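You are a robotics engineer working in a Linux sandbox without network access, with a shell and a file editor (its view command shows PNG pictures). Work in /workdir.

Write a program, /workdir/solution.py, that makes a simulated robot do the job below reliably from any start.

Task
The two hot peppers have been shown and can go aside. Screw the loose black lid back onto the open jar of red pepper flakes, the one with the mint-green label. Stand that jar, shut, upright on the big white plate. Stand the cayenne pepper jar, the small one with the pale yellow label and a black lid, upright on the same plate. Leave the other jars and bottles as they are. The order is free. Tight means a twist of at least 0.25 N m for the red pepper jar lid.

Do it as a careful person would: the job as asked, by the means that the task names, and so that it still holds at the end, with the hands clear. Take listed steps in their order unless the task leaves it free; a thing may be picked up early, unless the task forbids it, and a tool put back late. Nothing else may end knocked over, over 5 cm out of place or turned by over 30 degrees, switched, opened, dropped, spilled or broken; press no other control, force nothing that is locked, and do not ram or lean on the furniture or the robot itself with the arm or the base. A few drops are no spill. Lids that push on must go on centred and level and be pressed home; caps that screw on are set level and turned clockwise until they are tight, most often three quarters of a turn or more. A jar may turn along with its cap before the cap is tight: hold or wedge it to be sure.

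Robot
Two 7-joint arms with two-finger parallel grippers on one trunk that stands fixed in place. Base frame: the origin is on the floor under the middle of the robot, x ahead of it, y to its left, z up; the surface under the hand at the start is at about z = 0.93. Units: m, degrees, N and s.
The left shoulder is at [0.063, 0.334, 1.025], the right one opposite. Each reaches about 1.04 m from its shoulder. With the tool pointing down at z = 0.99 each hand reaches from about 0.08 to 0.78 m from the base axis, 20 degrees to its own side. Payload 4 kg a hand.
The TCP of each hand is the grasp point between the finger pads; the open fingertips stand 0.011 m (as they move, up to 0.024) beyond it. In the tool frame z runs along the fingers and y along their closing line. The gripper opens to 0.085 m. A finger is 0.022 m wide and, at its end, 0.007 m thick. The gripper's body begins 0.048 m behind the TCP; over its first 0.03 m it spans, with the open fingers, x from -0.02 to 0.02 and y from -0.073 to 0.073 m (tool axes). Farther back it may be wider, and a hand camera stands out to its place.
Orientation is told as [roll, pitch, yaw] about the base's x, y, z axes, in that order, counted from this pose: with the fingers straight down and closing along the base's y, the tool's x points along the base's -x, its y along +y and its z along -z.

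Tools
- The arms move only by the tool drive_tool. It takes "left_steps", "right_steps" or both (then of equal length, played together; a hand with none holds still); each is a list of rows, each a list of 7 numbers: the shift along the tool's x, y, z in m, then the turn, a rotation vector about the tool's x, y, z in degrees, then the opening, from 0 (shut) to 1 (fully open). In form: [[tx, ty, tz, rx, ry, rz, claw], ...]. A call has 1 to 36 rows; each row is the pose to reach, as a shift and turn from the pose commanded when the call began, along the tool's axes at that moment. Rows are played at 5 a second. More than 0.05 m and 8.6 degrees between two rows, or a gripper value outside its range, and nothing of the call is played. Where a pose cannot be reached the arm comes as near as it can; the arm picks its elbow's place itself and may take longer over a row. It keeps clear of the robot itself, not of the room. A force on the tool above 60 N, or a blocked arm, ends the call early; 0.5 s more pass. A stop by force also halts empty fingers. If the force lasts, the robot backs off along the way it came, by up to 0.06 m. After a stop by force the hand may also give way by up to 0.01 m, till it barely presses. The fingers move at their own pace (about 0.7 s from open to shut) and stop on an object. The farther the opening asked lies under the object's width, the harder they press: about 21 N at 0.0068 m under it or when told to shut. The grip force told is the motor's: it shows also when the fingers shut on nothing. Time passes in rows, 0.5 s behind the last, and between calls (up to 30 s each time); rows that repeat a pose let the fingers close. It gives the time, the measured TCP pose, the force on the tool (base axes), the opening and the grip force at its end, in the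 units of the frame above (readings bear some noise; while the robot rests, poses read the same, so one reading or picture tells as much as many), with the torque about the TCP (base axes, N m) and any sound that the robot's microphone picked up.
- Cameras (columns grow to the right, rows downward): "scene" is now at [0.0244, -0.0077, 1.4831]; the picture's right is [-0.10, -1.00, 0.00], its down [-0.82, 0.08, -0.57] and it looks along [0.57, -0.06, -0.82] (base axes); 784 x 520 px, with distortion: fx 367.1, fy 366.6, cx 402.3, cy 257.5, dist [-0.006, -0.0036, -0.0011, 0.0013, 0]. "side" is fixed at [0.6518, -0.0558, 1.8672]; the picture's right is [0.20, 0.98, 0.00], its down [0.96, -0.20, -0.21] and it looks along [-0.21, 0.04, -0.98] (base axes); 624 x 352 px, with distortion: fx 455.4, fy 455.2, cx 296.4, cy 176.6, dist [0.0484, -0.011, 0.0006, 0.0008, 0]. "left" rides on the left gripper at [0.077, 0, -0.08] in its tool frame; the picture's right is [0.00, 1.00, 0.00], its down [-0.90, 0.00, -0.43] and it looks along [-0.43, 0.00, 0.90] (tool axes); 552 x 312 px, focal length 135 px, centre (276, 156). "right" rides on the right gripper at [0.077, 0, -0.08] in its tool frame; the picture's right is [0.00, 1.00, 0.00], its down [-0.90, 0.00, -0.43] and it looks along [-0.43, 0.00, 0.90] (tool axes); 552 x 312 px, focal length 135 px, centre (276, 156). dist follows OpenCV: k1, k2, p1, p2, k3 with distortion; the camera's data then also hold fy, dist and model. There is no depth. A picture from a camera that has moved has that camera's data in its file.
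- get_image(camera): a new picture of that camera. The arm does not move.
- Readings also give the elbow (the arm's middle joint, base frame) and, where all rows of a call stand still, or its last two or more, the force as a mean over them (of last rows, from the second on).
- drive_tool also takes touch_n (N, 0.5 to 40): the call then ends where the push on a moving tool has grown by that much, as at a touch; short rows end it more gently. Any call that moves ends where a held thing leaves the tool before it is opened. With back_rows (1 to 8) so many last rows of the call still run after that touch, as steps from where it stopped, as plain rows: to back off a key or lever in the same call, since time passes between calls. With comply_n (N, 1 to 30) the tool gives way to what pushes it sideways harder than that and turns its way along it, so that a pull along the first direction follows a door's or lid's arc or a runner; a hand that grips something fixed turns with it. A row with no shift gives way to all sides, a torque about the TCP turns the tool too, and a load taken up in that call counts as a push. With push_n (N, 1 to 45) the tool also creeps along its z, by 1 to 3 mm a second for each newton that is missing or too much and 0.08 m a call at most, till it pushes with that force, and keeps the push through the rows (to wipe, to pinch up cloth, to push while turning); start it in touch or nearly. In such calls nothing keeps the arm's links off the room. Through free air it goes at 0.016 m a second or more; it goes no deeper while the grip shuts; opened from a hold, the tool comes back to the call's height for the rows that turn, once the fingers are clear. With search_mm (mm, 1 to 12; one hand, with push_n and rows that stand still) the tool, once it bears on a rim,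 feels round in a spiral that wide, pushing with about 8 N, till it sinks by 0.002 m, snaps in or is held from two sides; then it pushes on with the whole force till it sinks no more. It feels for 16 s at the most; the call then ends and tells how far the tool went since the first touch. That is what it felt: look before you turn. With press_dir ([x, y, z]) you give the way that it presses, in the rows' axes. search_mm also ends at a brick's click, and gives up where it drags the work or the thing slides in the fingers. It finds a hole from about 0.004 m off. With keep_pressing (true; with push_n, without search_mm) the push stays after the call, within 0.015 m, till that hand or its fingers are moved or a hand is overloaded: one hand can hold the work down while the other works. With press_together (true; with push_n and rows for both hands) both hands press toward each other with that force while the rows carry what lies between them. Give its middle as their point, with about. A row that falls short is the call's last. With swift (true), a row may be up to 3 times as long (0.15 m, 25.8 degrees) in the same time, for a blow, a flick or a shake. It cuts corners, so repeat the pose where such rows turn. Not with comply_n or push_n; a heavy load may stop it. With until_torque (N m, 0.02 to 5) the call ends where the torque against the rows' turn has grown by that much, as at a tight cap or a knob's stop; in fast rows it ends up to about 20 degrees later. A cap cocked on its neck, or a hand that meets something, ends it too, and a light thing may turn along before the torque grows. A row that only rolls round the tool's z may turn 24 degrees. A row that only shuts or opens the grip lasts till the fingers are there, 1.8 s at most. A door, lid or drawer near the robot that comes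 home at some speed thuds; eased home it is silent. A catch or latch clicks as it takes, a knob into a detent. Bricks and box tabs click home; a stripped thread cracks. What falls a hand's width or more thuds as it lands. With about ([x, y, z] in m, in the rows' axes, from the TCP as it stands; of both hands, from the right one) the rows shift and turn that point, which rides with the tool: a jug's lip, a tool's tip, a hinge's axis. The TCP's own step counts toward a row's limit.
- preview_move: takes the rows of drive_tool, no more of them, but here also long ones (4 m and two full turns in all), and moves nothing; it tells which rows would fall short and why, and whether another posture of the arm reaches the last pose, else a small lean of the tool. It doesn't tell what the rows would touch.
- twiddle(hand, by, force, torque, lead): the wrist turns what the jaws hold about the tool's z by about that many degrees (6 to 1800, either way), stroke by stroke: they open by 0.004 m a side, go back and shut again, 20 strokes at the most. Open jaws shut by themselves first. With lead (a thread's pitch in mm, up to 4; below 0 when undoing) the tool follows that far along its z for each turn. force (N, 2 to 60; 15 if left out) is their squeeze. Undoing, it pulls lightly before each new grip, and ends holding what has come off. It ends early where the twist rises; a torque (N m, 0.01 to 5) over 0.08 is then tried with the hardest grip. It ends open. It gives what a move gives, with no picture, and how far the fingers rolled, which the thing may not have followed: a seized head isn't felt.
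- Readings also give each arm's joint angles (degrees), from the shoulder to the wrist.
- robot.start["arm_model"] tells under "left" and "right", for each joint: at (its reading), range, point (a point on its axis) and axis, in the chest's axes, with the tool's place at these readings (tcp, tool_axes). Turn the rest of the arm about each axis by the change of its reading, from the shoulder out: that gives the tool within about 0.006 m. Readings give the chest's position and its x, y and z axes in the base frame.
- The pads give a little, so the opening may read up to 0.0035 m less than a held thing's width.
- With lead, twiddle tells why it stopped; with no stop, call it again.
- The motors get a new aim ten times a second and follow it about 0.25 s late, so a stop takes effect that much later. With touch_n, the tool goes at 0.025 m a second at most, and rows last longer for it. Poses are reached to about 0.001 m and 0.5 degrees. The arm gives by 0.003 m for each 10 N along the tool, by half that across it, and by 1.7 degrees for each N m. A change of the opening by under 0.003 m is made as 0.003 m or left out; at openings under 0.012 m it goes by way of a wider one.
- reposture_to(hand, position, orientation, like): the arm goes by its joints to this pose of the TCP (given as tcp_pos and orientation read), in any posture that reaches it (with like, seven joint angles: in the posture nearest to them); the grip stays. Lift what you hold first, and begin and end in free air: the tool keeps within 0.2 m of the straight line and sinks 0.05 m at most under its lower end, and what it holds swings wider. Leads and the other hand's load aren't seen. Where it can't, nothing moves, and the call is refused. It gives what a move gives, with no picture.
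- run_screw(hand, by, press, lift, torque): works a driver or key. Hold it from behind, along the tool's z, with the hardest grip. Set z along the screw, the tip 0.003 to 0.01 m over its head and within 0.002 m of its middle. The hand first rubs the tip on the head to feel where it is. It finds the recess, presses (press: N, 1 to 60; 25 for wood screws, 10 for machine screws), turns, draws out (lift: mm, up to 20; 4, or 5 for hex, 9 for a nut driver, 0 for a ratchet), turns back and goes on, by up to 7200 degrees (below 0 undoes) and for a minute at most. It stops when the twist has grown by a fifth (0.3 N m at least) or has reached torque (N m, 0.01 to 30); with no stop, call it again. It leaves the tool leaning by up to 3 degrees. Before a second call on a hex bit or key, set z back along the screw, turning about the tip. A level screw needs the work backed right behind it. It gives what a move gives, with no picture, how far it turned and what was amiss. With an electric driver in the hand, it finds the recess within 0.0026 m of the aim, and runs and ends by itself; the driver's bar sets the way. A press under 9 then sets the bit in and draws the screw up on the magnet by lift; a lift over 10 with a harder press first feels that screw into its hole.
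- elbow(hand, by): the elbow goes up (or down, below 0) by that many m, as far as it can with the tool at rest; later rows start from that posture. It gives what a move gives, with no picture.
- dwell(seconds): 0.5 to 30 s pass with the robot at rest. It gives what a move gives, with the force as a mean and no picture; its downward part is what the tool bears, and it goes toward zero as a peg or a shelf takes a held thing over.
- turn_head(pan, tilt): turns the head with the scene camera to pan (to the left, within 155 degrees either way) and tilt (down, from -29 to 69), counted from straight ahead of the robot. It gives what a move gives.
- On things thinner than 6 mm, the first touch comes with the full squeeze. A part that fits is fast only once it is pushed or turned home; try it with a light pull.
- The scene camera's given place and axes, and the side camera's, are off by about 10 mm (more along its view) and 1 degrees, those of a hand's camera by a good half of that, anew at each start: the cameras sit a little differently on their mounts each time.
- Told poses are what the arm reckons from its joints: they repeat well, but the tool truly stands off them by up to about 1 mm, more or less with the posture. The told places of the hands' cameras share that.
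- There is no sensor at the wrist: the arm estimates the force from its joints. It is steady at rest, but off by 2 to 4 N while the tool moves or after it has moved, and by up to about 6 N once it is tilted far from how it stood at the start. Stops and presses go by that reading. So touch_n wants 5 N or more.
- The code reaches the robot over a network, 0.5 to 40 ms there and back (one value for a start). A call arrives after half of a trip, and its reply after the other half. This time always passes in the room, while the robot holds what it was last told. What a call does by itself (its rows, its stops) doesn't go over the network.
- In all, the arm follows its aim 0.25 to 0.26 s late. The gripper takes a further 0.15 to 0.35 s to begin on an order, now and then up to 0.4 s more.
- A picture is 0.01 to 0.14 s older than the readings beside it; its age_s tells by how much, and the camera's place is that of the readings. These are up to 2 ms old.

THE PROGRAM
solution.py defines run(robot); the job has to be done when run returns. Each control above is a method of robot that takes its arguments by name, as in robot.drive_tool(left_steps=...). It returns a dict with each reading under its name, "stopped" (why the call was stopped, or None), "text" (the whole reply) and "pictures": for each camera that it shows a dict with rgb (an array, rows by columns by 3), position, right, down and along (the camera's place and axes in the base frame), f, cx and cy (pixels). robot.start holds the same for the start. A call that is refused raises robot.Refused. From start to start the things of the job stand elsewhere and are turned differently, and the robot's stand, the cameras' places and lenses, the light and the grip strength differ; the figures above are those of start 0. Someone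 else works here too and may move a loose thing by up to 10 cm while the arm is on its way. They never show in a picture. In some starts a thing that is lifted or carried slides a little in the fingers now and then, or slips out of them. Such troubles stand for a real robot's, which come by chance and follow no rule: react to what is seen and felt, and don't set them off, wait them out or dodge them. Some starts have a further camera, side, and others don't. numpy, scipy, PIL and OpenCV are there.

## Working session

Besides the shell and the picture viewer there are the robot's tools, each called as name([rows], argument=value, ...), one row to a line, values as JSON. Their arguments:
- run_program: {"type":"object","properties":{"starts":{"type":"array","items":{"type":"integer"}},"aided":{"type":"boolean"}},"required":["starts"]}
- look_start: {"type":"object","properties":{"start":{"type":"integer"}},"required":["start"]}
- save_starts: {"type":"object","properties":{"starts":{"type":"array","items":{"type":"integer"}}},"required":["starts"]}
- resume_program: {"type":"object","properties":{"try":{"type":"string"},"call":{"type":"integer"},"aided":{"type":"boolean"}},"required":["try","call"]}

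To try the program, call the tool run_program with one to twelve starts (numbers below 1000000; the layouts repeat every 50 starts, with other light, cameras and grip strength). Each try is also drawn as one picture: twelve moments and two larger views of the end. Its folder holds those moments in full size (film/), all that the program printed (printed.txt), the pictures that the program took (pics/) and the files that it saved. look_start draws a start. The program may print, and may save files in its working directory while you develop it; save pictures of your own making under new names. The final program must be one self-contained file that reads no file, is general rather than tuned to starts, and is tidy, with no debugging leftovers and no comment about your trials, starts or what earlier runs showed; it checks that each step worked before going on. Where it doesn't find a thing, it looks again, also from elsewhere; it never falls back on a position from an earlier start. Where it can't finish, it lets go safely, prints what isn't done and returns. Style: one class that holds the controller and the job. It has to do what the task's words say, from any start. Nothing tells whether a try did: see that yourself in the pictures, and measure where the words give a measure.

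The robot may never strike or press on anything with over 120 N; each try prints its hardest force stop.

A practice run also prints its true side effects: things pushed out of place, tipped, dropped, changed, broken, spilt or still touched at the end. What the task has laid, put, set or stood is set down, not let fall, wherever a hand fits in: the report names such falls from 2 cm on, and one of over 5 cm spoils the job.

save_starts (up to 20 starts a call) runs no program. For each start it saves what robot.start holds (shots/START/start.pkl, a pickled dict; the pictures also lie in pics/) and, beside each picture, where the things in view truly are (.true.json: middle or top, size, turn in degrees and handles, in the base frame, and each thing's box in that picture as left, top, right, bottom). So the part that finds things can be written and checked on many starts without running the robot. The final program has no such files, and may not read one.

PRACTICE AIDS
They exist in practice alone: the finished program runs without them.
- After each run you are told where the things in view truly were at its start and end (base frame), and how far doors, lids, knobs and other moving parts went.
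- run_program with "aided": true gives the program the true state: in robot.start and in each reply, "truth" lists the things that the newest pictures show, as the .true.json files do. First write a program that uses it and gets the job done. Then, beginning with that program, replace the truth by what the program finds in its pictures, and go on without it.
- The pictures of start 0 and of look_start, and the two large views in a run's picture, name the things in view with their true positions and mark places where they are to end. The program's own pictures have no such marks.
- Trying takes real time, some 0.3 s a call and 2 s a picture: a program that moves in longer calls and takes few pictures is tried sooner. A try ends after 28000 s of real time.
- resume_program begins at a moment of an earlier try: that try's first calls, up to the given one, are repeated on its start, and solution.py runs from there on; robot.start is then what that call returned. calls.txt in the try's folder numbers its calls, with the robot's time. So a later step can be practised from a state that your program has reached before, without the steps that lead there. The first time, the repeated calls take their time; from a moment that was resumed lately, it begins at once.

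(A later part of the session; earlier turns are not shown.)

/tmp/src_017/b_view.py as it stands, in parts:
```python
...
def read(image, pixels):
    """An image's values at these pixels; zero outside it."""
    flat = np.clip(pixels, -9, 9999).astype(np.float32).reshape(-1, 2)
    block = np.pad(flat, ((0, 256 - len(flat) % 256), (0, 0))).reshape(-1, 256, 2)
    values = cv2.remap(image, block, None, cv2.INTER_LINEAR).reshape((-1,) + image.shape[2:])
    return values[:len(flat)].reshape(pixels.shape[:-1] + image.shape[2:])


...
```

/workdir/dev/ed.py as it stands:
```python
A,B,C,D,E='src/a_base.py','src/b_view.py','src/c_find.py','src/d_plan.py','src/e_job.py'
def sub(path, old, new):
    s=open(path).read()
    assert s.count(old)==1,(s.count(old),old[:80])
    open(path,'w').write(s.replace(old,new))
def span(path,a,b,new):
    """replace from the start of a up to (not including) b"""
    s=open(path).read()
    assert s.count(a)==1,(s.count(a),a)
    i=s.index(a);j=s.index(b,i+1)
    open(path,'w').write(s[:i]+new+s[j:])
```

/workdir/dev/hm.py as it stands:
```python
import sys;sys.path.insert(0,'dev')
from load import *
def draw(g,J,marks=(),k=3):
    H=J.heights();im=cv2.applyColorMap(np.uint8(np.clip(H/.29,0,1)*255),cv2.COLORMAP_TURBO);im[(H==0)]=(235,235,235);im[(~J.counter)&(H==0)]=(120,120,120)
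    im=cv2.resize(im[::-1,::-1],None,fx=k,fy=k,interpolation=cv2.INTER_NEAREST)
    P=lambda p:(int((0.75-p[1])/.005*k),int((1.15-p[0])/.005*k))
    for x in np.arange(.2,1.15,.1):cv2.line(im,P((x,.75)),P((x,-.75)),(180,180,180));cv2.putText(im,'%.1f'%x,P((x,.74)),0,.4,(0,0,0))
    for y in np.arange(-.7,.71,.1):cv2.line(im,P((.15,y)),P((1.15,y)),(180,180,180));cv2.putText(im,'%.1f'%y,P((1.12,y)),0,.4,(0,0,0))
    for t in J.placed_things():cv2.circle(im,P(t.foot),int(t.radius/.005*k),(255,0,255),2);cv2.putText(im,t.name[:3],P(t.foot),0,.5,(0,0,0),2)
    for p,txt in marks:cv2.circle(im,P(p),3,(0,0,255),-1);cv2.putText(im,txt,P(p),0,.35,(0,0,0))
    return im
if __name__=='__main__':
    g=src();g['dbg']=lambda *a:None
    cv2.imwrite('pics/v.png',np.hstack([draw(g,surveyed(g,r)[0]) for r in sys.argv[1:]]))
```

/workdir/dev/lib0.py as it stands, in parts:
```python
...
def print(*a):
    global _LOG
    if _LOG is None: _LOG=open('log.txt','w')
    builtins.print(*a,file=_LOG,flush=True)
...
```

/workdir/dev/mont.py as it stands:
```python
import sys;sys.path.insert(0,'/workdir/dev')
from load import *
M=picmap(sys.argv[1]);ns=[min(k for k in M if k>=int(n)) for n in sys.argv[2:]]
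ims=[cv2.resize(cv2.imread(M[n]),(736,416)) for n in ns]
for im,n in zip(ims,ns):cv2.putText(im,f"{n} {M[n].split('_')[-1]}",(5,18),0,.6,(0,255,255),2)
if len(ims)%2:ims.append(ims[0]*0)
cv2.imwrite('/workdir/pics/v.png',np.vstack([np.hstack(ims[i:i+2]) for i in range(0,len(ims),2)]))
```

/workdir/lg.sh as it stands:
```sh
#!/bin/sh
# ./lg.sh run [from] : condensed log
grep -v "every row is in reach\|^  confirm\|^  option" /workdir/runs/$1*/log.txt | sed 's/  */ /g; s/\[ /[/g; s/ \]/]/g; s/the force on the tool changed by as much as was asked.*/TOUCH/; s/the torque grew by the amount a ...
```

```bash
cd /workdir; cat > dev/sm.py <<'E'
import sys,glob,re,pickle,os
import numpy as np
for d in sorted(sum([glob.glob(f'/workdir/runs/{a}*') for a in sys.argv[1:]],[])):
    L=open(d+'/log.txt').read().split('\n');R=pickle.load(open(d+'/rec.pkl','rb'))
    ev=[]
    for l in L:
        w=l.split()
        if not w: continue
        if w[0]=='take': ev.append(w[2][0].upper()+':'+w[3][:3])
        elif w[0]=='TROUBLE': ev.append('<<'+' '.join(w[1:])+'>>')
        elif w[0]=='stroke': ev.append('s'+w[-1])
        elif w[0] in('search','felt','survey','slid'): ev.append(w[0])
        elif 'left the tool' in l: ev.append('LEFT-TOOL')
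        elif 'out of reach' in l and 'None' not in l: ev.append('short')
        elif 'REFUSED' in l: ev.append('refused')
        elif w[0]=='cpu': ev.append('cpu'+w[1])
        elif 'Traceback' in l: ev.append('CRASH')
        elif 'thud' in l or 'crack' in l: ev.append('SOUND')
    # in-hand changes from truth
    T={};base={};last=None;notes=[]
    from scipy.spatial.transform import Rotation
    for i,(n,k,o) in enumerate(R['calls']):
        if isinstance(o,str) or n=='preview_move':continue
        if n!='get_image':
            last=o
            for h in('left','right'):
                if h+'_steps' in k and k[h+'_steps'][-1][6]>0: base.pop(h,None)
            continue
        tr=o.get('truth')
        if not tr: continue
        for t in (tr['things'] if isinstance(tr,dict) else tr):
            c=np.array(t.get('centre',t.get('top',[0,0,0])));nm=t['name'];held=False
            for h in('left','right'):
                p=np.array(last[h+'_tcp_pos']) if last else np.zeros(3)
                if last and last[h+'_grasp_force']>10 and np.linalg.norm(p-c)<.07:
                    held=True
                    if nm in('red pepper jar','cayenne pepper jar') or nm=='red pepper jar lid' and np.linalg.norm(p-c)<.03 and abs(last[h+'_orientation'][0])+abs(last[h+'_orientation'][1])<10:
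                        q=(c-p)@Rotation.from_euler('xyz',last[h+'_orientation'],degrees=True).as_matrix()
                        b=base.setdefault(h,{}).setdefault(nm,(q,t.get('tilt',0)))
                        if np.linalg.norm(q-b[0])>.004 or abs(t.get('tilt',0)-b[1])>3:
                            notes.append(f'slip@{i+1} {nm[:3]}{"L" if "lid" in nm else ""} {np.linalg.norm(q-b[0])*1000:.0f}mm tilt{t.get("tilt")}');base[h][nm]=(q,t.get('tilt',0))
            if nm in T and not held and np.linalg.norm(c-T[nm][0])>.012 and not T[nm][1] and not('lid' in nm and c[2]>1.0): notes.append(f'moved@{i+1} {nm} {np.linalg.norm(c-T[nm][0])*100:.1f}cm')
            T[nm]=(c,held)
    rel=''
    if 'red pepper jar lid' in T and 'red pepper jar' in T: rel=' dz=%.3f'%(T['red pepper jar lid'][0][2]-T['red pepper jar'][0][2])
    turn=0;tw=[];last=None
    for n,k,o in R['calls']:
        if isinstance(o,str) or n in('preview_move','get_image'):continue
        if last and all(o[h+'_grasp_force']>10 and last[h+'_grasp_force']>10 for h in('left','right')):
            for h in('left','right'):
                if 1.04<o[h+'_tcp_pos'][2]<1.052 and 1.04<last[h+'_tcp_pos'][2]<1.052: turn+=(last[h+'_orientation'][2]-o[h+'_orientation'][2]+180)%360-180
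        last=o
    print(os.path.basename(d),' '.join(ev),f'| turn {turn:.0f}{rel}',*notes)
E
python3 dev/sm.py 019 018 017
```

```text
017_start104 survey R:red R:red R:red L:lid <<171.2 the lid has shifted in the fingers>> felt R:red <<219.2 something has been moved>> R:red <<232.9 something has been moved>> R:red L:lid <<271.8 the lid has shifted in the fingers>> felt L:red R:lid <<333.6 the right hand finds no place to see the lid from>> L:red L:red L:red cpu60 | turn 0 dz=-0.044 moved@130 butter block 3.7cm moved@131 butter block 3.7cm moved@131 butter block 3.7cm moved@135 butter block 3.7cm moved@135 butter block 3.7cm moved@138 butter block 3.7cm moved@141 butter block 3.7cm moved@141 butter block 3.7cm moved@142 butter block 3.7cm moved@142 butter block 3.7cm moved@160 butter block 3.7cm moved@161 butter block 3.7cm moved@161 butter block 3.7cm moved@163 butter block 3.7cm moved@163 butter block 3.7cm moved@214 butter block 3.7cm moved@214 butter block 3.7cm moved@215 butter block 3.7cm moved@215 butter block 3.7cm moved@218 butter block 3.7cm moved@218 butter block 3.7cm moved@221 butter block 3.7cm moved@224 butter block 3.7cm moved@224 butter block 3.7cm moved@225 butter block 3.7cm moved@225 butter block 3.7cm moved@227 butter block 3.7cm moved@249 butter block 3.7cm moved@249 butter block 3.7cm moved@250 butter block 3.7cm moved@250 butter block 3.7cm moved@254 butter block 3.7cm moved@254 butter block 3.7cm moved@289 butter block 3.7cm moved@289 butter block 3.7cm moved@290 butter block 3.7cm moved@290 butter block 3.7cm moved@346 butter block 3.7cm
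017_start13 survey L:red R:red L:lid s0.15 s0.27 s0.07 s0.01 L:red L:cay cpu42 | turn 272 dz=0.047 moved@103 butter block 3.7cm moved@104 butter block 3.7cm moved@104 butter block 3.7cm moved@107 butter block 3.7cm moved@107 butter block 3.7cm moved@112 butter block 3.7cm moved@115 butter block 3.7cm moved@115 butter block 3.7cm moved@116 butter block 3.7cm moved@116 butter block 3.7cm moved@199 butter block 3.7cm moved@200 butter block 3.7cm moved@200 butter block 3.7cm moved@207 butter block 3.7cm moved@207 butter block 3.7cm moved@208 butter block 3.7cm moved@208 butter block 3.7cm moved@216 butter block 3.7cm moved@216 butter block 3.7cm moved@217 butter block 3.7cm moved@217 butter block 3.7cm moved@221 butter block 3.7cm moved@221 butter block 3.7cm moved@225 butter block 3.7cm moved@225 butter block 3.7cm moved@228 butter block 3.7cm moved@228 butter block 3.7cm moved@229 butter block 3.7cm moved@229 butter block 3.7cm moved@231 butter block 3.7cm moved@231 butter block 3.7cm moved@232 butter block 3.7cm moved@232 butter block 3.7cm moved@234 butter block 3.7cm moved@234 butter block 3.7cm moved@235 butter block 3.7cm moved@235 butter block 3.7cm moved@242 butter block 3.7cm moved@242 butter block 3.7cm moved@243 butter block 3.7cm moved@243 butter block 3.7cm
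017_start54 survey L:red L:red R:lid <<122.1 the right hand finds no place to see the lid from>> R:red R:red R:red R:red R:red R:red R:red R:red L:lid s0.04 s0.0 s0.08 s0.06 s-0.06 s0.31 s-0.02 L:red L:cay cpu85 | turn 272 dz=0.047 moved@322 butter block 3.7cm moved@323 butter block 3.7cm moved@323 butter block 3.7cm moved@327 butter block 3.7cm moved@327 butter block 3.7cm moved@331 butter block 3.7cm moved@334 butter block 3.7cm moved@334 butter block 3.7cm moved@335 butter block 3.7cm moved@335 butter block 3.7cm moved@337 butter block 3.7cm moved@337 butter block 3.7cm moved@338 butter block 3.7cm moved@338 butter block 3.7cm moved@459 butter block 3.7cm moved@460 butter block 3.7cm moved@460 butter block 3.7cm moved@495 butter block 3.7cm moved@495 butter block 3.7cm moved@496 butter block 3.7cm moved@496 butter block 3.7cm moved@499 butter block 3.7cm moved@499 butter block 3.7cm moved@504 butter block 3.7cm moved@504 butter block 3.7cm moved@507 butter block 3.7cm moved@507 butter block 3.7cm moved@508 butter block 3.7cm moved@508 butter block 3.7cm moved@510 butter block 3.7cm moved@510 butter block 3.7cm moved@511 butter block 3.7cm moved@511 butter block 3.7cm
017_start63 survey L:red R:red L:lid <<137.7 the lid has shifted in the fingers>> felt R:red L:lid search s0.08 s-0.03 s0.07 s0.0 L:red L:cay cpu47 | turn 272 dz=0.047 moved@105 butter block 3.7cm moved@110 butter block 3.7cm moved@113 butter block 3.7cm moved@113 butter block 3.7cm moved@114 butter block 3.7cm moved@114 butter block 3.7cm moved@134 butter block 3.7cm moved@135 butter block 3.7cm moved@135 butter block 3.7cm moved@138 butter block 3.7cm moved@138 butter block 3.7cm moved@162 butter block 3.7cm moved@169 butter block 3.7cm moved@174 butter block 3.7cm moved@177 butter block 3.7cm moved@177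 butter block 3.7cm moved@178 butter block 3.7cm moved@178 butter block 3.7cm moved@180 butter block 3.7cm moved@181 butter block 3.7cm moved@181 butter block 3.7cm moved@244 butter block 3.7cm moved@244 butter block 3.7cm moved@245 butter block 3.7cm moved@245 butter block 3.7cm moved@248 butter block 3.7cm moved@248 butter block 3.7cm moved@253 butter block 3.7cm moved@256 butter block 3.7cm moved@257 butter block 3.7cm moved@257 butter block 3.7cm moved@259 butter block 3.7cm moved@259 butter block 3.7cm moved@260 butter block 3.7cm moved@260 butter block 3.7cm moved@270 butter block 3.7cm moved@270 butter block 3.7cm moved@271 butter block 3.7cm moved@271 butter block 3.7cm moved@278 butter block 3.7cm moved@278 butter block 3.7cm moved@279 butter block 3.7cm moved@279 butter block 3.7cm moved@283 butter block 3.7cm moved@283 butter block 3.7cm moved@288 butter block 3.7cm moved@288 butter block 3.7cm moved@291 butter block 3.7cm moved@291 butter block 3.7cm moved@292 butter block 3.7cm moved@292 butter block 3.7cm moved@294 butter block 3.7cm moved@294 butter block 3.7cm moved@295 butter block 3.7cm moved@295 butter block 3.7cm moved@297 butter block 3.7cm moved@297 butter block 3.7cm moved@298 butter block 3.7cm moved@298 butter block 3.7cm moved@305 butter block 3.7cm moved@305 butter block 3.7cm moved@306 butter block 3.7cm moved@306 butter block 3.7cm
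018_start104 survey R:red R:red L:lid search s0.11 s0.09 s0.07 s0.58 L:red L:cay cpu57 | turn 265 dz=0.047 moved@130 butter block 3.7cm moved@131 butter block 3.7cm moved@131 butter block 3.7cm moved@133 butter block 3.7cm moved@133 butter block 3.7cm moved@138 butter block 3.7cm moved@141 butter block 3.7cm moved@141 butter block 3.7cm moved@142 butter block 3.7cm moved@142 butter block 3.7cm moved@144 butter block 3.7cm moved@144 butter block 3.7cm moved@145 butter block 3.7cm moved@145 butter block 3.7cm moved@230 butter block 3.7cm moved@231 butter block 3.7cm moved@231 butter block 3.7cm moved@263 butter block 3.7cm moved@263 butter block 3.7cm moved@264 butter block 3.7cm moved@264 butter block 3.7cm moved@268 butter block 3.7cm moved@268 butter block 3.7cm moved@272 butter block 3.7cm moved@272 butter block 3.7cm slip@275 cay 9mm tilt0 moved@275 butter block 3.7cm moved@275 butter block 3.7cm moved@276 butter block 3.7cm moved@276 butter block 3.7cm moved@278 butter block 3.7cm moved@278 butter block 3.7cm moved@279 butter block 3.7cm moved@279 butter block 3.7cm slip@282 cay 8mm tilt4 slip@288 cay 2mm tilt11 slip@292 cay 1mm tilt5
018_start113 survey L:red R:red L:lid s0.08 s0.01 s0.04 s0.54 L:red L:cay cpu63 | turn 272 dz=0.047 moved@93 butter block 3.7cm moved@94 butter block 3.7cm moved@94 butter block 3.7cm moved@119 butter block 3.7cm moved@119 butter block 3.7cm moved@123 butter block 3.7cm moved@123 butter block 3.7cm moved@124 butter block 3.7cm moved@124 butter block 3.7cm moved@126 butter block 3.7cm moved@126 butter block 3.7cm moved@131 butter block 3.7cm moved@134 butter block 3.7cm moved@134 butter block 3.7cm moved@135 butter block 3.7cm moved@135 butter block 3.7cm moved@137 butter block 3.7cm moved@138 butter block 3.7cm moved@138 butter block 3.7cm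 moved@140 butter block 3.7cm moved@225 butter block 3.7cm moved@228 butter block 3.7cm moved@231 butter block 3.7cm moved@232 butter block 3.7cm moved@232 butter block 3.7cm moved@234 butter block 3.7cm moved@234 butter block 3.7cm moved@235 butter block 3.7cm moved@235 butter block 3.7cm moved@251 butter block 3.7cm moved@251 butter block 3.7cm moved@252 butter block 3.7cm moved@252 butter block 3.7cm moved@256 butter block 3.7cm moved@256 butter block 3.7cm moved@261 butter block 3.7cm moved@261 butter block 3.7cm slip@264 cay 8mm tilt0 moved@264 butter block 3.7cm moved@264 butter block 3.7cm moved@265 butter block 3.7cm moved@265 butter block 3.7cm slip@268 cay 9mm tilt1 moved@268 butter block 3.7cm moved@268 butter block 3.7cm moved@269 butter block 3.7cm moved@269 butter block 3.7cm moved@271 butter block 3.7cm moved@271 butter block 3.7cm moved@272 butter block 3.7cm moved@272 butter block 3.7cm moved@278 butter block 3.7cm moved@278 butter block 3.7cm moved@279 butter block 3.7cm moved@279 butter block 3.7cm
018_start209 survey survey L:red <<154.0 the red pepper jar is not where it was>> survey L:red survey survey R:red <<430.2 the red pepper jar is not where it was>> survey survey cpu192 | turn 0 dz=-0.044
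018_start218 survey R:cay survey survey cpu92 | turn 0 dz=-0.044 moved@88 butter block 3.7cm moved@92 butter block 3.7cm moved@92 butter block 3.7cm moved@95 butter block 3.7cm moved@95 butter block 3.7cm moved@96 butter block 3.7cm moved@96 butter block 3.7cm moved@171 butter block 3.7cm
019_start300 survey R:red R:red L:lid s0.11 s0.01 s0.06 s0.4 L:red L:cay cpu68 | turn 261 dz=0.047 moved@111 butter block 3.7cm moved@112 butter block 3.7cm moved@112 butter block 3.7cm moved@118 butter block 3.7cm moved@134 butter block 3.7cm moved@137 butter block 3.7cm moved@137 butter block 3.7cm moved@142 butter block 3.7cm moved@142 butter block 3.7cm moved@143 butter block 3.7cm moved@143 butter block 3.7cm moved@145 butter block 3.7cm moved@145 butter block 3.7cm moved@148 butter block 3.7cm moved@151 butter block 3.7cm moved@151 butter block 3.7cm moved@152 butter block 3.7cm moved@152 butter block 3.7cm moved@154 butter block 3.7cm moved@154 butter block 3.7cm moved@155 butter block 3.7cm moved@155 butter block 3.7cm moved@157 butter block 3.7cm moved@158 butter block 3.7cm moved@158 butter block 3.7cm moved@160 butter block 3.7cm moved@248 butter block 3.7cm moved@249 butter block 3.7cm moved@249 butter block 3.7cm moved@256 butter block 3.7cm moved@256 butter block 3.7cm moved@257 butter block 3.7cm moved@257 butter block 3.7cm moved@261 butter block 3.7cm moved@261 butter block 3.7cm moved@266 butter block 3.7cm moved@266 butter block 3.7cm moved@290 butter block 3.7cm moved@290 butter block 3.7cm moved@291 butter block 3.7cm moved@291 butter block 3.7cm moved@295 butter block 3.7cm moved@295 butter block 3.7cm moved@298 butter block 3.7cm moved@298 butter block 3.7cm moved@301 butter block 3.7cm moved@301 butter block 3.7cm moved@302 butter block 3.7cm moved@302 butter block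 3.7cm moved@304 butter block 3.7cm moved@304 butter block 3.7cm moved@305 butter block 3.7cm moved@305 butter block 3.7cm
019_start301 survey L:red R:red L:lid search s0.11 s0.0 s0.02 s0.3 s0.56 L:red L:cay cpu65 | turn 266 dz=0.047 moved@79 butter block 3.7cm moved@80 butter block 3.7cm moved@80 butter block 3.7cm moved@84 butter block 3.7cm moved@84 butter block 3.7cm moved@89 butter block 3.7cm moved@89 butter block 3.7cm moved@92 butter block 3.7cm moved@92 butter block 3.7cm moved@93 butter block 3.7cm moved@93 butter block 3.7cm moved@95 butter block 3.7cm moved@95 butter block 3.7cm moved@96 butter block 3.7cm moved@96 butter block 3.7cm moved@98 butter block 3.7cm moved@98 butter block 3.7cm moved@99 butter block 3.7cm moved@99 butter block 3.7cm moved@106 butter block 3.7cm moved@106 butter block 3.7cm moved@107 butter block 3.7cm moved@107 butter block 3.7cm moved@119 butter block 3.7cm moved@119 butter block 3.7cm moved@120 butter block 3.7cm moved@120 butter block 3.7cm moved@123 butter block 3.7cm moved@123 butter block 3.7cm moved@126 butter block 3.7cm moved@126 butter block 3.7cm moved@130 butter block 3.7cm moved@130 butter block 3.7cm moved@131 butter block 3.7cm moved@131 butter block 3.7cm moved@135 butter block 3.7cm moved@135 butter block 3.7cm moved@140 butter block 3.7cm moved@143 butter block 3.7cm moved@143 butter block 3.7cm moved@144 butter block 3.7cm moved@144 butter block 3.7cm moved@146 butter block 3.7cm moved@147 butter block 3.7cm moved@147 butter block 3.7cm moved@149 butter block 3.7cm moved@149 butter block 3.7cm moved@150 butter block 3.7cm moved@150 butter block 3.7cm moved@152 butter block 3.7cm moved@152 butter block 3.7cm moved@153 butter block 3.7cm moved@153 butter block 3.7cm moved@157 butter block 3.7cm moved@157 butter block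 3.7cm moved@158 butter block 3.7cm moved@158 butter block 3.7cm moved@233 butter block 3.7cm moved@233 butter block 3.7cm moved@234 butter block 3.7cm moved@234 butter block 3.7cm moved@242 butter block 3.7cm moved@242 butter block 3.7cm moved@243 butter block 3.7cm moved@243 butter block 3.7cm moved@246 butter block 3.7cm moved@246 butter block 3.7cm moved@249 butter block 3.7cm moved@249 butter block 3.7cm moved@252 butter block 3.7cm moved@252 butter block 3.7cm moved@253 butter block 3.7cm moved@253 butter block 3.7cm moved@255 butter block 3.7cm moved@255 butter block 3.7cm moved@256 butter block 3.7cm moved@256 butter block 3.7cm moved@258 butter block 3.7cm moved@258 butter block 3.7cm moved@259 butter block 3.7cm moved@259 butter block 3.7cm moved@283 butter block 3.7cm moved@283 butter block 3.7cm moved@284 butter block 3.7cm moved@284 butter block 3.7cm moved@288 butter block 3.7cm moved@288 butter block 3.7cm moved@292 butter block 3.7cm moved@292 butter block 3.7cm
019_start302 survey L:red R:red L:lid search s-0.04 s0.04 s0.02 s0.62 L:red L:cay cpu62 | turn 272 dz=0.047 moved@92 butter block 3.7cm moved@93 butter block 3.7cm moved@93 butter block 3.7cm moved@96 butter block 3.7cm moved@96 butter block 3.7cm moved@101 butter block 3.7cm moved@101 butter block 3.7cm slip@104 red 7mm tilt0 moved@104 butter block 3.7cm moved@104 butter block 3.7cm moved@105 butter block 3.7cm moved@105 butter block 3.7cm moved@107 butter block 3.7cm moved@107 butter block 3.7cm moved@108 butter block 3.7cm moved@108 butter block 3.7cm moved@110 butter block 3.7cm moved@110 butter block 3.7cm moved@111 butter block 3.7cm moved@111 butter block 3.7cm moved@118 butter block 3.7cm moved@118 butter block 3.7cm moved@119 butter block 3.7cm moved@119 butter block 3.7cm moved@129 butter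 block 3.7cm moved@129 butter block 3.7cm moved@130 butter block 3.7cm moved@130 butter block 3.7cm moved@132 butter block 3.7cm moved@132 butter block 3.7cm moved@137 butter block 3.7cm moved@137 butter block 3.7cm moved@141 butter block 3.7cm moved@141 butter block 3.7cm moved@142 butter block 3.7cm moved@142 butter block 3.7cm moved@146 butter block 3.7cm moved@146 butter block 3.7cm moved@149 butter block 3.7cm moved@149 butter block 3.7cm moved@152 butter block 3.7cm moved@152 butter block 3.7cm moved@153 butter block 3.7cm moved@153 butter block 3.7cm moved@155 butter block 3.7cm moved@155 butter block 3.7cm moved@156 butter block 3.7cm moved@156 butter block 3.7cm moved@158 butter block 3.7cm moved@158 butter block 3.7cm moved@159 butter block 3.7cm moved@159 butter block 3.7cm moved@161 butter block 3.7cm moved@161 butter block 3.7cm moved@162 butter block 3.7cm moved@162 butter block 3.7cm moved@164 butter block 3.7cm moved@164 butter block 3.7cm moved@165 butter block 3.7cm moved@165 butter block 3.7cm moved@168 butter block 3.7cm moved@168 butter block 3.7cm moved@169 butter block 3.7cm moved@169 butter block 3.7cm moved@234 butter block 3.7cm moved@234 butter block 3.7cm moved@235 butter block 3.7cm moved@235 butter block 3.7cm moved@243 butter block 3.7cm moved@243 butter block 3.7cm moved@244 butter block 3.7cm moved@244 butter block 3.7cm moved@248 butter block 3.7cm moved@248 butter block 3.7cm moved@253 butter block 3.7cm moved@253 butter block 3.7cm moved@256 butter block 3.7cm moved@256 butter block 3.7cm moved@257 butter block 3.7cm moved@257 butter block 3.7cm moved@259 butter block 3.7cm moved@259 butter block 3.7cm moved@260 butter block 3.7cm moved@260 butter block 3.7cm moved@263 butter block 3.7cm moved@263 butter block 3.7cm moved@264 butter block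 3.7cm moved@264 butter block 3.7cm slip@269 red 5mm tilt3 moved@277 butter block 3.7cm moved@277 butter block 3.7cm moved@278 butter block 3.7cm moved@278 butter block 3.7cm moved@285 butter block 3.7cm
< truncated lines 13-16 >
...216 butter block 3.7cm moved@216 butter block 3.7cm moved@218 butter block 3.7cm moved@218 butter block 3.7cm moved@219 butter block 3.7cm moved@219 butter block 3.7cm moved@222 butter block 3.7cm moved@222 butter block 3.7cm moved@223 butter block 3.7cm moved@223 butter block 3.7cm moved@318 butter block 3.7cm moved@318 butter block 3.7cm moved@319 butter block 3.7cm moved@319 butter block 3.7cm moved@321 butter block 3.7cm moved@321 butter block 3.7cm moved@326 butter block 3.7cm moved@326 butter block 3.7cm moved@356 butter block 3.7cm moved@356 butter block 3.7cm moved@357 butter block 3.7cm moved@357 butter block 3.7cm moved@359 butter block 3.7cm moved@359 butter block 3.7cm moved@364 butter block 3.7cm moved@364 butter block 3.7cm moved@367 butter block 3.7cm moved@367 butter block 3.7cm moved@368 butter block 3.7cm moved@368 butter block 3.7cm
019_start310 survey L:red R:red L:lid s0.05 s0.05 s0.05 s0.99 L:red L:cay cpu54 | turn 273 dz=0.047 moved@95 butter block 3.7cm moved@96 butter block 3.7cm moved@96 butter block 3.7cm moved@99 butter block 3.7cm moved@99 butter block 3.7cm moved@103 butter block 3.7cm moved@103 butter block 3.7cm moved@106 butter block 3.7cm moved@106 butter block 3.7cm moved@107 butter block 3.7cm moved@107 butter block 3.7cm moved@109 butter block 3.7cm moved@109 butter block 3.7cm moved@110 butter block 3.7cm moved@110 butter block 3.7cm moved@112 butter block 3.7cm moved@112 butter block 3.7cm moved@113 butter block 3.7cm moved@113 butter block 3.7cm moved@120 butter block 3.7cm moved@120 butter block 3.7cm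 moved@121 butter block 3.7cm moved@121 butter block 3.7cm moved@133 butter block 3.7cm moved@133 butter block 3.7cm moved@134 butter block 3.7cm moved@134 butter block 3.7cm moved@138 butter block 3.7cm moved@138 butter block 3.7cm moved@143 butter block 3.7cm moved@143 butter block 3.7cm moved@147 butter block 3.7cm moved@147 butter block 3.7cm moved@148 butter block 3.7cm moved@148 butter block 3.7cm moved@152 butter block 3.7cm moved@152 butter block 3.7cm moved@155 butter block 3.7cm moved@155 butter block 3.7cm moved@158 butter block 3.7cm moved@159 butter block 3.7cm moved@159 butter block 3.7cm moved@161 butter block 3.7cm moved@162 butter block 3.7cm moved@162 butter block 3.7cm moved@164 butter block 3.7cm moved@164 butter block 3.7cm moved@165 butter block 3.7cm moved@165 butter block 3.7cm moved@167 butter block 3.7cm moved@167 butter block 3.7cm moved@168 butter block 3.7cm moved@168 butter block 3.7cm moved@240 butter block 3.7cm moved@240 butter block 3.7cm moved@241 butter block 3.7cm moved@241 butter block 3.7cm moved@249 butter block 3.7cm moved@249 butter block 3.7cm moved@250 butter block 3.7cm moved@250 butter block 3.7cm moved@252 butter block 3.7cm moved@252 butter block 3.7cm moved@256 butter block 3.7cm moved@256 butter block 3.7cm moved@259 butter block 3.7cm moved@259 butter block 3.7cm moved@260 butter block 3.7cm moved@260 butter block 3.7cm moved@262 butter block 3.7cm moved@262 butter block 3.7cm moved@263 butter block 3.7cm moved@263 butter block 3.7cm moved@284 butter block 3.7cm moved@284 butter block 3.7cm moved@285 butter block 3.7cm moved@285 butter block 3.7cm moved@289 butter block 3.7cm moved@289 butter block 3.7cm moved@294 butter block 3.7cm moved@294 butter block 3.7cm moved@297 butter block 3.7cm moved@297 butter block 3.7cm moved@298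 butter block 3.7cm moved@298 butter block 3.7cm moved@300 butter block 3.7cm moved@300 butter block 3.7cm moved@301 butter block 3.7cm moved@301 butter block 3.7cm moved@303 butter block 3.7cm moved@303 butter block 3.7cm moved@304 butter block 3.7cm moved@304 butter block 3.7cm moved@306 butter block 3.7cm moved@306 butter block 3.7cm moved@307 butter block 3.7cm moved@307 butter block 3.7cm moved@317 butter block 3.7cm moved@317 butter block 3.7cm moved@318 butter block 3.7cm moved@318 butter block 3.7cm
019_start311 survey R:red R:red L:lid search s0.06 s0.04 s0.07 s0.17 s0.45 L:red L:cay cpu93 | turn 265 dz=0.047 moved@97 butter block 3.7cm moved@102 butter block 3.7cm moved@102 butter block 3.7cm slip@105 red 11mm tilt0 moved@105 butter block 3.7cm moved@105 butter block 3.7cm moved@106 butter block 3.7cm moved@106 butter block 3.7cm moved@109 butter block 3.7cm moved@109 butter block 3.7cm moved@110 butter block 3.7cm moved@110 butter block 3.7cm moved@112 butter block 3.7cm moved@112 butter block 3.7cm moved@113 butter block 3.7cm moved@113 butter block 3.7cm moved@120 butter block 3.7cm moved@137 butter block 3.7cm moved@142 butter block 3.7cm moved@142 butter block 3.7cm moved@143 butter block 3.7cm moved@143 butter block 3.7cm moved@145 butter block 3.7cm moved@145 butter block 3.7cm moved@148 butter block 3.7cm moved@151 butter block 3.7cm moved@152 butter block 3.7cm moved@152 butter block 3.7cm moved@154 butter block 3.7cm moved@154 butter block 3.7cm moved@155 butter block 3.7cm moved@155 butter block 3.7cm moved@246 butter block 3.7cm moved@246 butter block 3.7cm moved@247 butter block 3.7cm moved@247 butter block 3.7cm moved@250 butter block 3.7cm moved@250 butter block 3.7cm moved@255 butter block 3.7cm moved@255 butter block 3.7cm moved@287 butter block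 3.7cm moved@287 butter block 3.7cm moved@288 butter block 3.7cm moved@288 butter block 3.7cm moved@292 butter block 3.7cm moved@292 butter block 3.7cm moved@297 butter block 3.7cm moved@297 butter block 3.7cm moved@300 butter block 3.7cm moved@300 butter block 3.7cm moved@301 butter block 3.7cm moved@301 butter block 3.7cm moved@303 butter block 3.7cm moved@303 butter block 3.7cm moved@304 butter block 3.7cm moved@304 butter block 3.7cm
019_start312 survey L:red R:red L:lid s0.02 s0.08 s0.04 s0.84 L:red L:cay cpu53 | turn 272 dz=0.047 moved@79 butter block 3.7cm moved@80 butter block 3.7cm moved@80 butter block 3.7cm moved@84 butter block 3.7cm moved@84 butter block 3.7cm moved@89 butter block 3.7cm moved@89 butter block 3.7cm moved@92 butter block 3.7cm moved@92 butter block 3.7cm moved@93 butter block 3.7cm moved@93 butter block 3.7cm moved@95 butter block 3.7cm moved@95 butter block 3.7cm moved@96 butter block 3.7cm moved@96 butter block 3.7cm moved@98 butter block 3.7cm moved@98 butter block 3.7cm moved@99 butter block 3.7cm moved@99 butter block 3.7cm moved@105 butter block 3.7cm moved@105 butter block 3.7cm moved@106 butter block 3.7cm moved@106 butter block 3.7cm moved@117 butter block 3.7cm moved@117 butter block 3.7cm moved@118 butter block 3.7cm moved@118 butter block 3.7cm moved@122 butter block 3.7cm moved@122 butter block 3.7cm moved@125 butter block 3.7cm moved@125 butter block 3.7cm moved@129 butter block 3.7cm moved@129 butter block 3.7cm moved@130 butter block 3.7cm moved@130 butter block 3.7cm moved@133 butter block 3.7cm moved@133 butter block 3.7cm moved@136 butter block 3.7cm moved@139 butter block 3.7cm moved@139 butter block 3.7cm moved@140 butter block 3.7cm moved@140 butter block 3.7cm moved@142 butter block 3.7cm moved@143 butter block 3.7cm moved@143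 butter block 3.7cm moved@145 butter block 3.7cm moved@145 butter block 3.7cm moved@146 butter block 3.7cm moved@146 butter block 3.7cm moved@148 butter block 3.7cm moved@148 butter block 3.7cm moved@149 butter block 3.7cm moved@149 butter block 3.7cm moved@151 butter block 3.7cm moved@151 butter block 3.7cm moved@152 butter block 3.7cm moved@152 butter block 3.7cm moved@156 butter block 3.7cm moved@156 butter block 3.7cm moved@157 butter block 3.7cm moved@157 butter block 3.7cm moved@221 butter block 3.7cm moved@221 butter block 3.7cm moved@222 butter block 3.7cm moved@222 butter block 3.7cm moved@230 butter block 3.7cm moved@230 butter block 3.7cm moved@231 butter block 3.7cm moved@231 butter block 3.7cm moved@235 butter block 3.7cm moved@235 butter block 3.7cm moved@240 butter block 3.7cm moved@240 butter block 3.7cm moved@243 butter block 3.7cm moved@243 butter block 3.7cm moved@244 butter block 3.7cm moved@244 butter block 3.7cm moved@246 butter block 3.7cm moved@246 butter block 3.7cm moved@247 butter block 3.7cm moved@247 butter block 3.7cm moved@250 butter block 3.7cm moved@250 butter block 3.7cm moved@251 butter block 3.7cm moved@251 butter block 3.7cm slip@263 red 2mm tilt4 moved@279 butter block 3.7cm moved@279 butter block 3.7cm moved@280 butter block 3.7cm moved@280 butter block 3.7cm moved@284 butter block 3.7cm moved@284 butter block 3.7cm moved@287 butter block 3.7cm moved@287 butter block 3.7cm slip@290 cay 8mm tilt0
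019_start314 survey L:red R:red L:lid search s0.05 s0.03 s0.07 s0.45 L:red L:cay cpu59 | turn 269 dz=0.047 moved@78 butter block 3.7cm moved@79 butter block 3.7cm moved@79 butter block 3.7cm moved@83 butter block 3.7cm moved@83 butter block 3.7cm moved@86 butter block 3.7cm moved@86 butter block 3.7cm moved@89 butter block 3.7cm moved@89 butter block 3.7cm moved@90 butter block 3.7cm moved@90 butter block 3.7cm moved@92 butter block 3.7cm moved@92 butter block 3.7cm moved@93 butter block 3.7cm moved@93 butter block 3.7cm moved@95 butter block 3.7cm moved@95 butter block 3.7cm moved@96 butter block 3.7cm moved@96 butter block 3.7cm moved@98 butter block 3.7cm moved@98 butter block 3.7cm moved@99 butter block 3.7cm moved@99 butter block 3.7cm moved@101 butter block 3.7cm moved@101 butter block 3.7cm moved@102 butter block 3.7cm moved@102 butter block 3.7cm moved@109 butter block 3.7cm moved@109 butter block 3.7cm moved@110 butter block 3.7cm moved@110 butter block 3.7cm moved@119 butter block 3.7cm moved@119 butter block 3.7cm moved@120 butter block 3.7cm moved@120 butter block 3.7cm moved@124 butter block 3.7cm moved@124 butter block 3.7cm moved@129 butter block 3.7cm moved@129 butter block 3.7cm moved@133 butter block 3.7cm moved@133 butter block 3.7cm moved@134 butter block 3.7cm moved@134 butter block 3.7cm moved@138 butter block 3.7cm moved@138 butter block 3.7cm moved@141 butter block 3.7cm moved@144 butter block 3.7cm moved@144 butter block 3.7cm moved@145 butter block 3.7cm moved@145 butter block 3.7cm moved@147 butter block 3.7cm moved@148 butter block 3.7cm moved@148 butter block 3.7cm moved@150 butter block 3.7cm moved@150 butter block 3.7cm moved@151 butter block 3.7cm moved@151 butter block 3.7cm moved@153 butter block 3.7cm moved@153 butter block 3.7cm moved@154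 butter block 3.7cm moved@154 butter block 3.7cm moved@156 butter block 3.7cm moved@156 butter block 3.7cm moved@157 butter block 3.7cm moved@157 butter block 3.7cm moved@218 butter block 3.7cm moved@218 butter block 3.7cm moved@219 butter block 3.7cm moved@219 butter block 3.7cm moved@227 butter block 3.7cm moved@227 butter block 3.7cm moved@228 butter block 3.7cm moved@228 butter block 3.7cm moved@230 butter block 3.7cm moved@230 butter block 3.7cm moved@235 butter block 3.7cm moved@235 butter block 3.7cm moved@238 butter block 3.7cm moved@238 butter block 3.7cm moved@239 butter block 3.7cm moved@239 butter block 3.7cm moved@241 butter block 3.7cm moved@241 butter block 3.7cm moved@242 butter block 3.7cm moved@242 butter block 3.7cm moved@244 butter block 3.7cm moved@244 butter block 3.7cm moved@245 butter block 3.7cm moved@245 butter block 3.7cm moved@247 butter block 3.7cm moved@247 butter block 3.7cm moved@248 butter block 3.7cm moved@248 butter block 3.7cm moved@269 butter block 3.7cm moved@269 butter block 3.7cm moved@270 butter block 3.7cm moved@270 butter block 3.7cm moved@274 butter block 3.7cm moved@274 butter block 3.7cm moved@279 butter block 3.7cm moved@279 butter block 3.7cm moved@282 butter block 3.7cm moved@282 butter block 3.7cm moved@283 butter block 3.7cm moved@283 butter block 3.7cm moved@285 butter block 3.7cm moved@285 butter block 3.7cm moved@286 butter block 3.7cm moved@286 butter block 3.7cm moved@288 butter block 3.7cm moved@288 butter block 3.7cm moved@289 butter block 3.7cm moved@289 butter block 3.7cm
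019_start315 survey R:red L:lid search s-0.12 s0.01 s-0.12 s0.67 L:red L:cay cpu45 | turn 278 dz=0.047 moved@60 butter block 3.7cm moved@61 butter block 3.7cm moved@61 butter block 3.7cm moved@64 butter block 3.7cm moved@64 butter block 3.7cm moved@67 butter block 3.7cm moved@67 butter block 3.7cm moved@72 butter block 3.7cm moved@72 butter block 3.7cm moved@73 butter block 3.7cm moved@73 butter block 3.7cm moved@77 butter block 3.7cm moved@77 butter block 3.7cm moved@80 butter block 3.7cm moved@80 butter block 3.7cm moved@83 butter block 3.7cm moved@83 butter block 3.7cm moved@84 butter block 3.7cm moved@84 butter block 3.7cm moved@86 butter block 3.7cm moved@86 butter block 3.7cm moved@87 butter block 3.7cm moved@87 butter block 3.7cm moved@89 butter block 3.7cm moved@89 butter block 3.7cm moved@90 butter block 3.7cm moved@90 butter block 3.7cm moved@92 butter block 3.7cm moved@92 butter block 3.7cm moved@93 butter block 3.7cm moved@93 butter block 3.7cm moved@154 butter block 3.7cm moved@154 butter block 3.7cm moved@155 butter block 3.7cm moved@155 butter block 3.7cm moved@162 butter block 3.7cm moved@162 butter block 3.7cm moved@163 butter block 3.7cm moved@163 butter block 3.7cm moved@165 butter block 3.7cm moved@165 butter block 3.7cm moved@168 butter block 3.7cm moved@168 butter block 3.7cm moved@171 butter block 3.7cm moved@171 butter block 3.7cm moved@172 butter block 3.7cm moved@172 butter block 3.7cm moved@174 butter block 3.7cm moved@174 butter block 3.7cm moved@175 butter block 3.7cm moved@175 butter block 3.7cm moved@203 butter block 3.7cm moved@203 butter block 3.7cm moved@204 butter block 3.7cm moved@204 butter block 3.7cm moved@208 butter block 3.7cm moved@208 butter block 3.7cm moved@211 butter block 3.7cm moved@211 butter block 3.7cm
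```

```bash
cd /workdir && sed -i "s/nm=t\['name'\];held=False/nm=t['name'];held=False\n            if 'butter' in nm: continue/; s/,\*notes)/,*notes[:8])/" dev/sm.py
python3 dev/sm.py 019 | cut -c1-330
```

```text
019_start300 survey R:red R:red L:lid s0.11 s0.01 s0.06 s0.4 L:red L:cay cpu68 | turn 261 dz=0.047
019_start301 survey L:red R:red L:lid search s0.11 s0.0 s0.02 s0.3 s0.56 L:red L:cay cpu65 | turn 266 dz=0.047
019_start302 survey L:red R:red L:lid search s-0.04 s0.04 s0.02 s0.62 L:red L:cay cpu62 | turn 272 dz=0.047 slip@104 red 7mm tilt0 slip@269 red 5mm tilt3
019_start303 survey L:red R:red L:lid search s-0.05 s0.06 s0.03 s0.81 L:red <<282.5 the red pepper jar is not where it was put>> R:red L:cay cpu69 | turn 272 dz=0.047 slip@96 red 1mm tilt4 slip@233 red 12mm tilt0 slip@271 red 0mm tilt65 slip@275 red 0mm tilt33 slip@278 red 1mm tilt1
019_start305 survey R:red L:lid search s-0.01 s0.07 s0.01 s0.8 L:red L:cay cpu41 | turn 273 dz=0.047 slip@93 redL 0mm tilt9 slip@96 redL 1mm tilt0
019_start306 survey R:red R:red L:lid search s0.0 s0.01 s0.04 s0.47 L:red L:cay <<332.6 the left hand finds no way>> L:cay cpu73 | turn 279 dz=0.047
019_start307 survey L:red R:red L:lid <<192.7 the lid sits askew on the neck>> R:red L:lid search s0.04 s0.04 s-0.06 s0.05 s0.29 s0.34 s0.75 L:red L:cay cpu87 | turn 306 dz=0.047
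019_start310 survey L:red R:red L:lid s0.05 s0.05 s0.05 s0.99 L:red L:cay cpu54 | turn 273 dz=0.047
019_start311 survey R:red R:red L:lid search s0.06 s0.04 s0.07 s0.17 s0.45 L:red L:cay cpu93 | turn 265 dz=0.047 slip@105 red 11mm tilt0
019_start312 survey L:red R:red L:lid s0.02 s0.08 s0.04 s0.84 L:red L:cay cpu53 | turn 272 dz=0.047 slip@263 red 2mm tilt4 slip@290 cay 8mm tilt0
019_start314 survey L:red R:red L:lid search s0.05 s0.03 s0.07 s0.45 L:red L:cay cpu59 | turn 269 dz=0.047
019_start315 survey R:red L:lid search s-0.12 s0.01 s-0.12 s0.67 L:red L:cay cpu45 | turn 278 dz=0.047
```

```bash
cd /workdir && ./lg.sh 019_start303 1 170 | grep -v "rehearse\|creep\|capping at\|lid (" | sed -n '/^serve/,$p' | head -60; python3 dev/mont.py 019_start303 229 233 236 239 242 247 248 249
```

```text
serve 242.1 RP
take 242.1 left RP [0.5762 0.0541 0.99 -90. 60. 0.]
 locate cayenne jar [0.6682 0.3575 0.93] [0. 0. 1.] 0.28
 gripped [0.5747 0.0511 0.9905 -89.9606 60.3003 0.] 0.0471 37.7 seen [0.5742 0.0508 0.93] in hand [0.5745 0.0503 0.93] 0.43 [-3. 40.8 -6.5 89.1 -63.7 67.7 123.9]
 hold [0.5747 0.0511 0.9905 -89.9606 60.3003 0.] 0.0471 0.42 0.42 [0. 0. 0.]
carry 259.3 [0.5747 0.0511 0.9905 -89.9606 60.3003 0. 0.5083 -0.1309 1.0275 -89.9606 60.3003 0. 0.4419 -0.3129 0.997 -89.9606 60.3003 0.] rise 0.037
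 TRUE 233 RP ([0.541, -0.029, 0.982], 0) 90.0
 hold [0.541 -0.0395 0.9981 -89.8868 60.2 0.] 0.0471 0.01 0.16 [-0.021 0. 0.]
 locate cayenne jar [0.6898 0.3552 0.954] [-0.9877 -0.1564 0.] 0.19
 TRUE 236 RP ([0.512, -0.11, 1.009], 2) 85.0
 hold [0.5121 -0.1213 1.0267 -90.1926 60.2018 0.] 0.0471 0.06 0.18 [-0.021 0.003 0.]
 locate cayenne jar [0.6257 0.3267 0.954] [0.809 0.5878 0.] 0.26
 TRUE 239 RP ([0.479, -0.202, 1.006], 1) 86.0
 hold [0.4787 -0.2137 1.0241 -89.7212 60.3014 0.] 0.0471 0.07 0.21 [-0.006 0. 20.]
 locate cayenne jar [0.5477 0.2849 0.954] [0.6691 -0.7431 0.] 0.11
 TRUE 242 RP ([0.442, -0.301, 0.991], 1) 85.0
 hold [0.4417 -0.3122 1.0086 -90.1788 60.3014 0.] 0.0471 0.08 0.18 [-0.021 0.003 0.]
 locate cayenne jar [0.6096 0.26 0.954] [-0.9659 0.2588 0.] 0.04
 ! call 245 272.4 ["stopped in row 6 (left hand): TOUCH
 down 272.4 True [0.4415 -0.3129 1.0056 -89.6478 60.4006 0.] [0.4419 -0.3129 0.997 -89.9606 60.3003 0.]
 TRUE 250 RP ([0.479, -0.298, 0.96], 90) 2.0
 locate RP [0.4806 -0.2517 0.9605] [-0.0523 -0.9986 0.] 0.41
TROUBLE 282.5 the RP is not where it was put
 locate RP [0.474 -0.2453 0.9605] [0.0523 -0.9986 0.] 0.48
serve 282.5 RP
take 282.5 right RP [0.4771 -0.3052 0.9645 -87. -30. 0.]
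 TRUE 268 RP ([0.478, -0.297, 0.96], 90) 3.0
 gripped [0.4783 -0.3119 0.9647 -86.7024 -29.6006 0.] 0.0471 37.9 seen [0.4756 -0.2516 0.9605] in hand [0.4757 -0.2561 0.9605] 0.41 [-19.9 26.1 -3.3 96.5 -27.7 70.9 -57.7
 hold [0.4783 -0.3119 0.9647 -86.7024 -29.6006 0.] 0.0471 0.39 0.4 [0.0015 0. 0.]
carry 294.4 [0.4783 -0.3119 0.9647 -86.7024 -29.6006 0. 0.4698 -0.3132 1.0101 -88.3512 15.4003 0. 0.4614 -0.3145 0.9946 -90. 60.4012 0.] rise 0.048
 TRUE 271 RP ([0.474, -0.301, 0.989], 65) 5.0
 hold [0.4738 -0.3129 0.9997 -87.8085 -4.9 0.] 0.0471 0.27 0.47 [-0.009 0. 0.]
carry 297.0 [0.4738 -0.3129 0.9997 -87.8085 -4.9 0. 0.4676 -0.3137 1.0204 -88.9043 27.7506 0. 0.4614 -0.3145 1.0036 -90. 60.4012 0.] rise 0.021
 TRUE 275 RP ([0.469, -0.309, 1.005], 33) 8.0
 hold [0.4685 -0.313 1.0205 -88.554 27.4 0.] 0.0471 0.36 0.4 [0. 0. -4.]
 TRUE 278 RP ([0.461, -0.319, 1.001], 1) 8.0
 hold [0.4607 -0.3151 1.0161 -90.2525 60.3006 0.] 0.0471 0.3 0.34 [0. 0. -4.]
 ! call 281 304.2 ["stopped in row 7 (right hand): TOUCH
 down 304.2 True [0.4611 -0.3143 1.0028 -89.7397 60.2003 0.] [0.4614 -0.3145 1.0036 -90. 60.4012 0.]
 TRUE 286 RP ([0.462, -0.318, 0.988], 0) 9.0
serve 315.1 cayenne jar
take 315.1 left cayenne jar [0.6695 0.3571 0.99 -90. 60. 0.]
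 gripped [0.6708 0.3598 0.9903 -89.9339 60.2009 0.] 0.0477 37.3 seen [0.6705 0.3594 0.93] in hand [0.6705 0.3594 0.93] 0.39 [-28.4 63.2 -7.6 40.3 -47.8 102.9 113.4]
 hold [0.6708 0.3598 0.9903 -89.9339 60.2009 0.] 0.0477 0.39 0.4 [0.0015 0. 0.]
carry 335.1 [0.6708 0.3598 0.9903 -89.9339 60.2009 0. 0.5661 0.0597 0.9973 -89.9339 60.2009 0. 0.4614 -0.2403 0.9968 -89.9339 60.2009 0.] rise 0.037
 TRUE 310 CAY ([0.639, 0.269, 0.989], 0) -156.0
 hold [0.6392 0.2697 0.9973 -89.9529 60.2006 0.] 0.0477 0.36 0.36 [0. 0. 0.]
 TRUE 313 CAY ([0.598, 0.15, 0.988], 0) -156.0
 hold [0.5977 0.1509 0.9971 -89.9397 60.2003 0.] 0.0477 0.39 0.39 [0. 0. 0.]
 TRUE 316 CAY ([0.556, 0.03, 0.988], 0) -156.0
 hold [0.5559 0.0306 0.9971 -90.0068 60.1018 0.] 0.0477 0.51 0.51 [0. 0. 0.]
 TRUE 319 CAY ([0.52, -0.074, 0.989], 0) -156.0
 hold [0.5194 -0.0733 0.9978 -89.8529 60.2006 0.] 0.0477 0.49 0.49 [0. 0. 0.]
 TRUE 322 CAY ([0.498, -0.139, 1.02], 0) -156.0
 hold [0.4977 -0.1384 1.0282 -89.8529 60.2006 0.] 0.0477 0.51 0.52 [-0.003 0. 0.]
 TRUE 325 CAY ([0.461, -0.241, 1.006], 0) -156.0
 hold [0.4606 -0.2404 1.0151 -89.9068 60.1018 0.] 0.0477 0.42 0.44 [-0.003 0. 0.]
 ! call 328 351.8 ["stopped in row 9 (left hand): TOUCH
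 down 351.8 True [0.4615 -0.2401 0.9964 -90.0132 60.2 0.] [0.4614 -0.2403 0.9968 -89.9339 60.2009 0.]
 TRUE 333 CAY ([0.462, -0.241, 0.988], 0) -156.0
```

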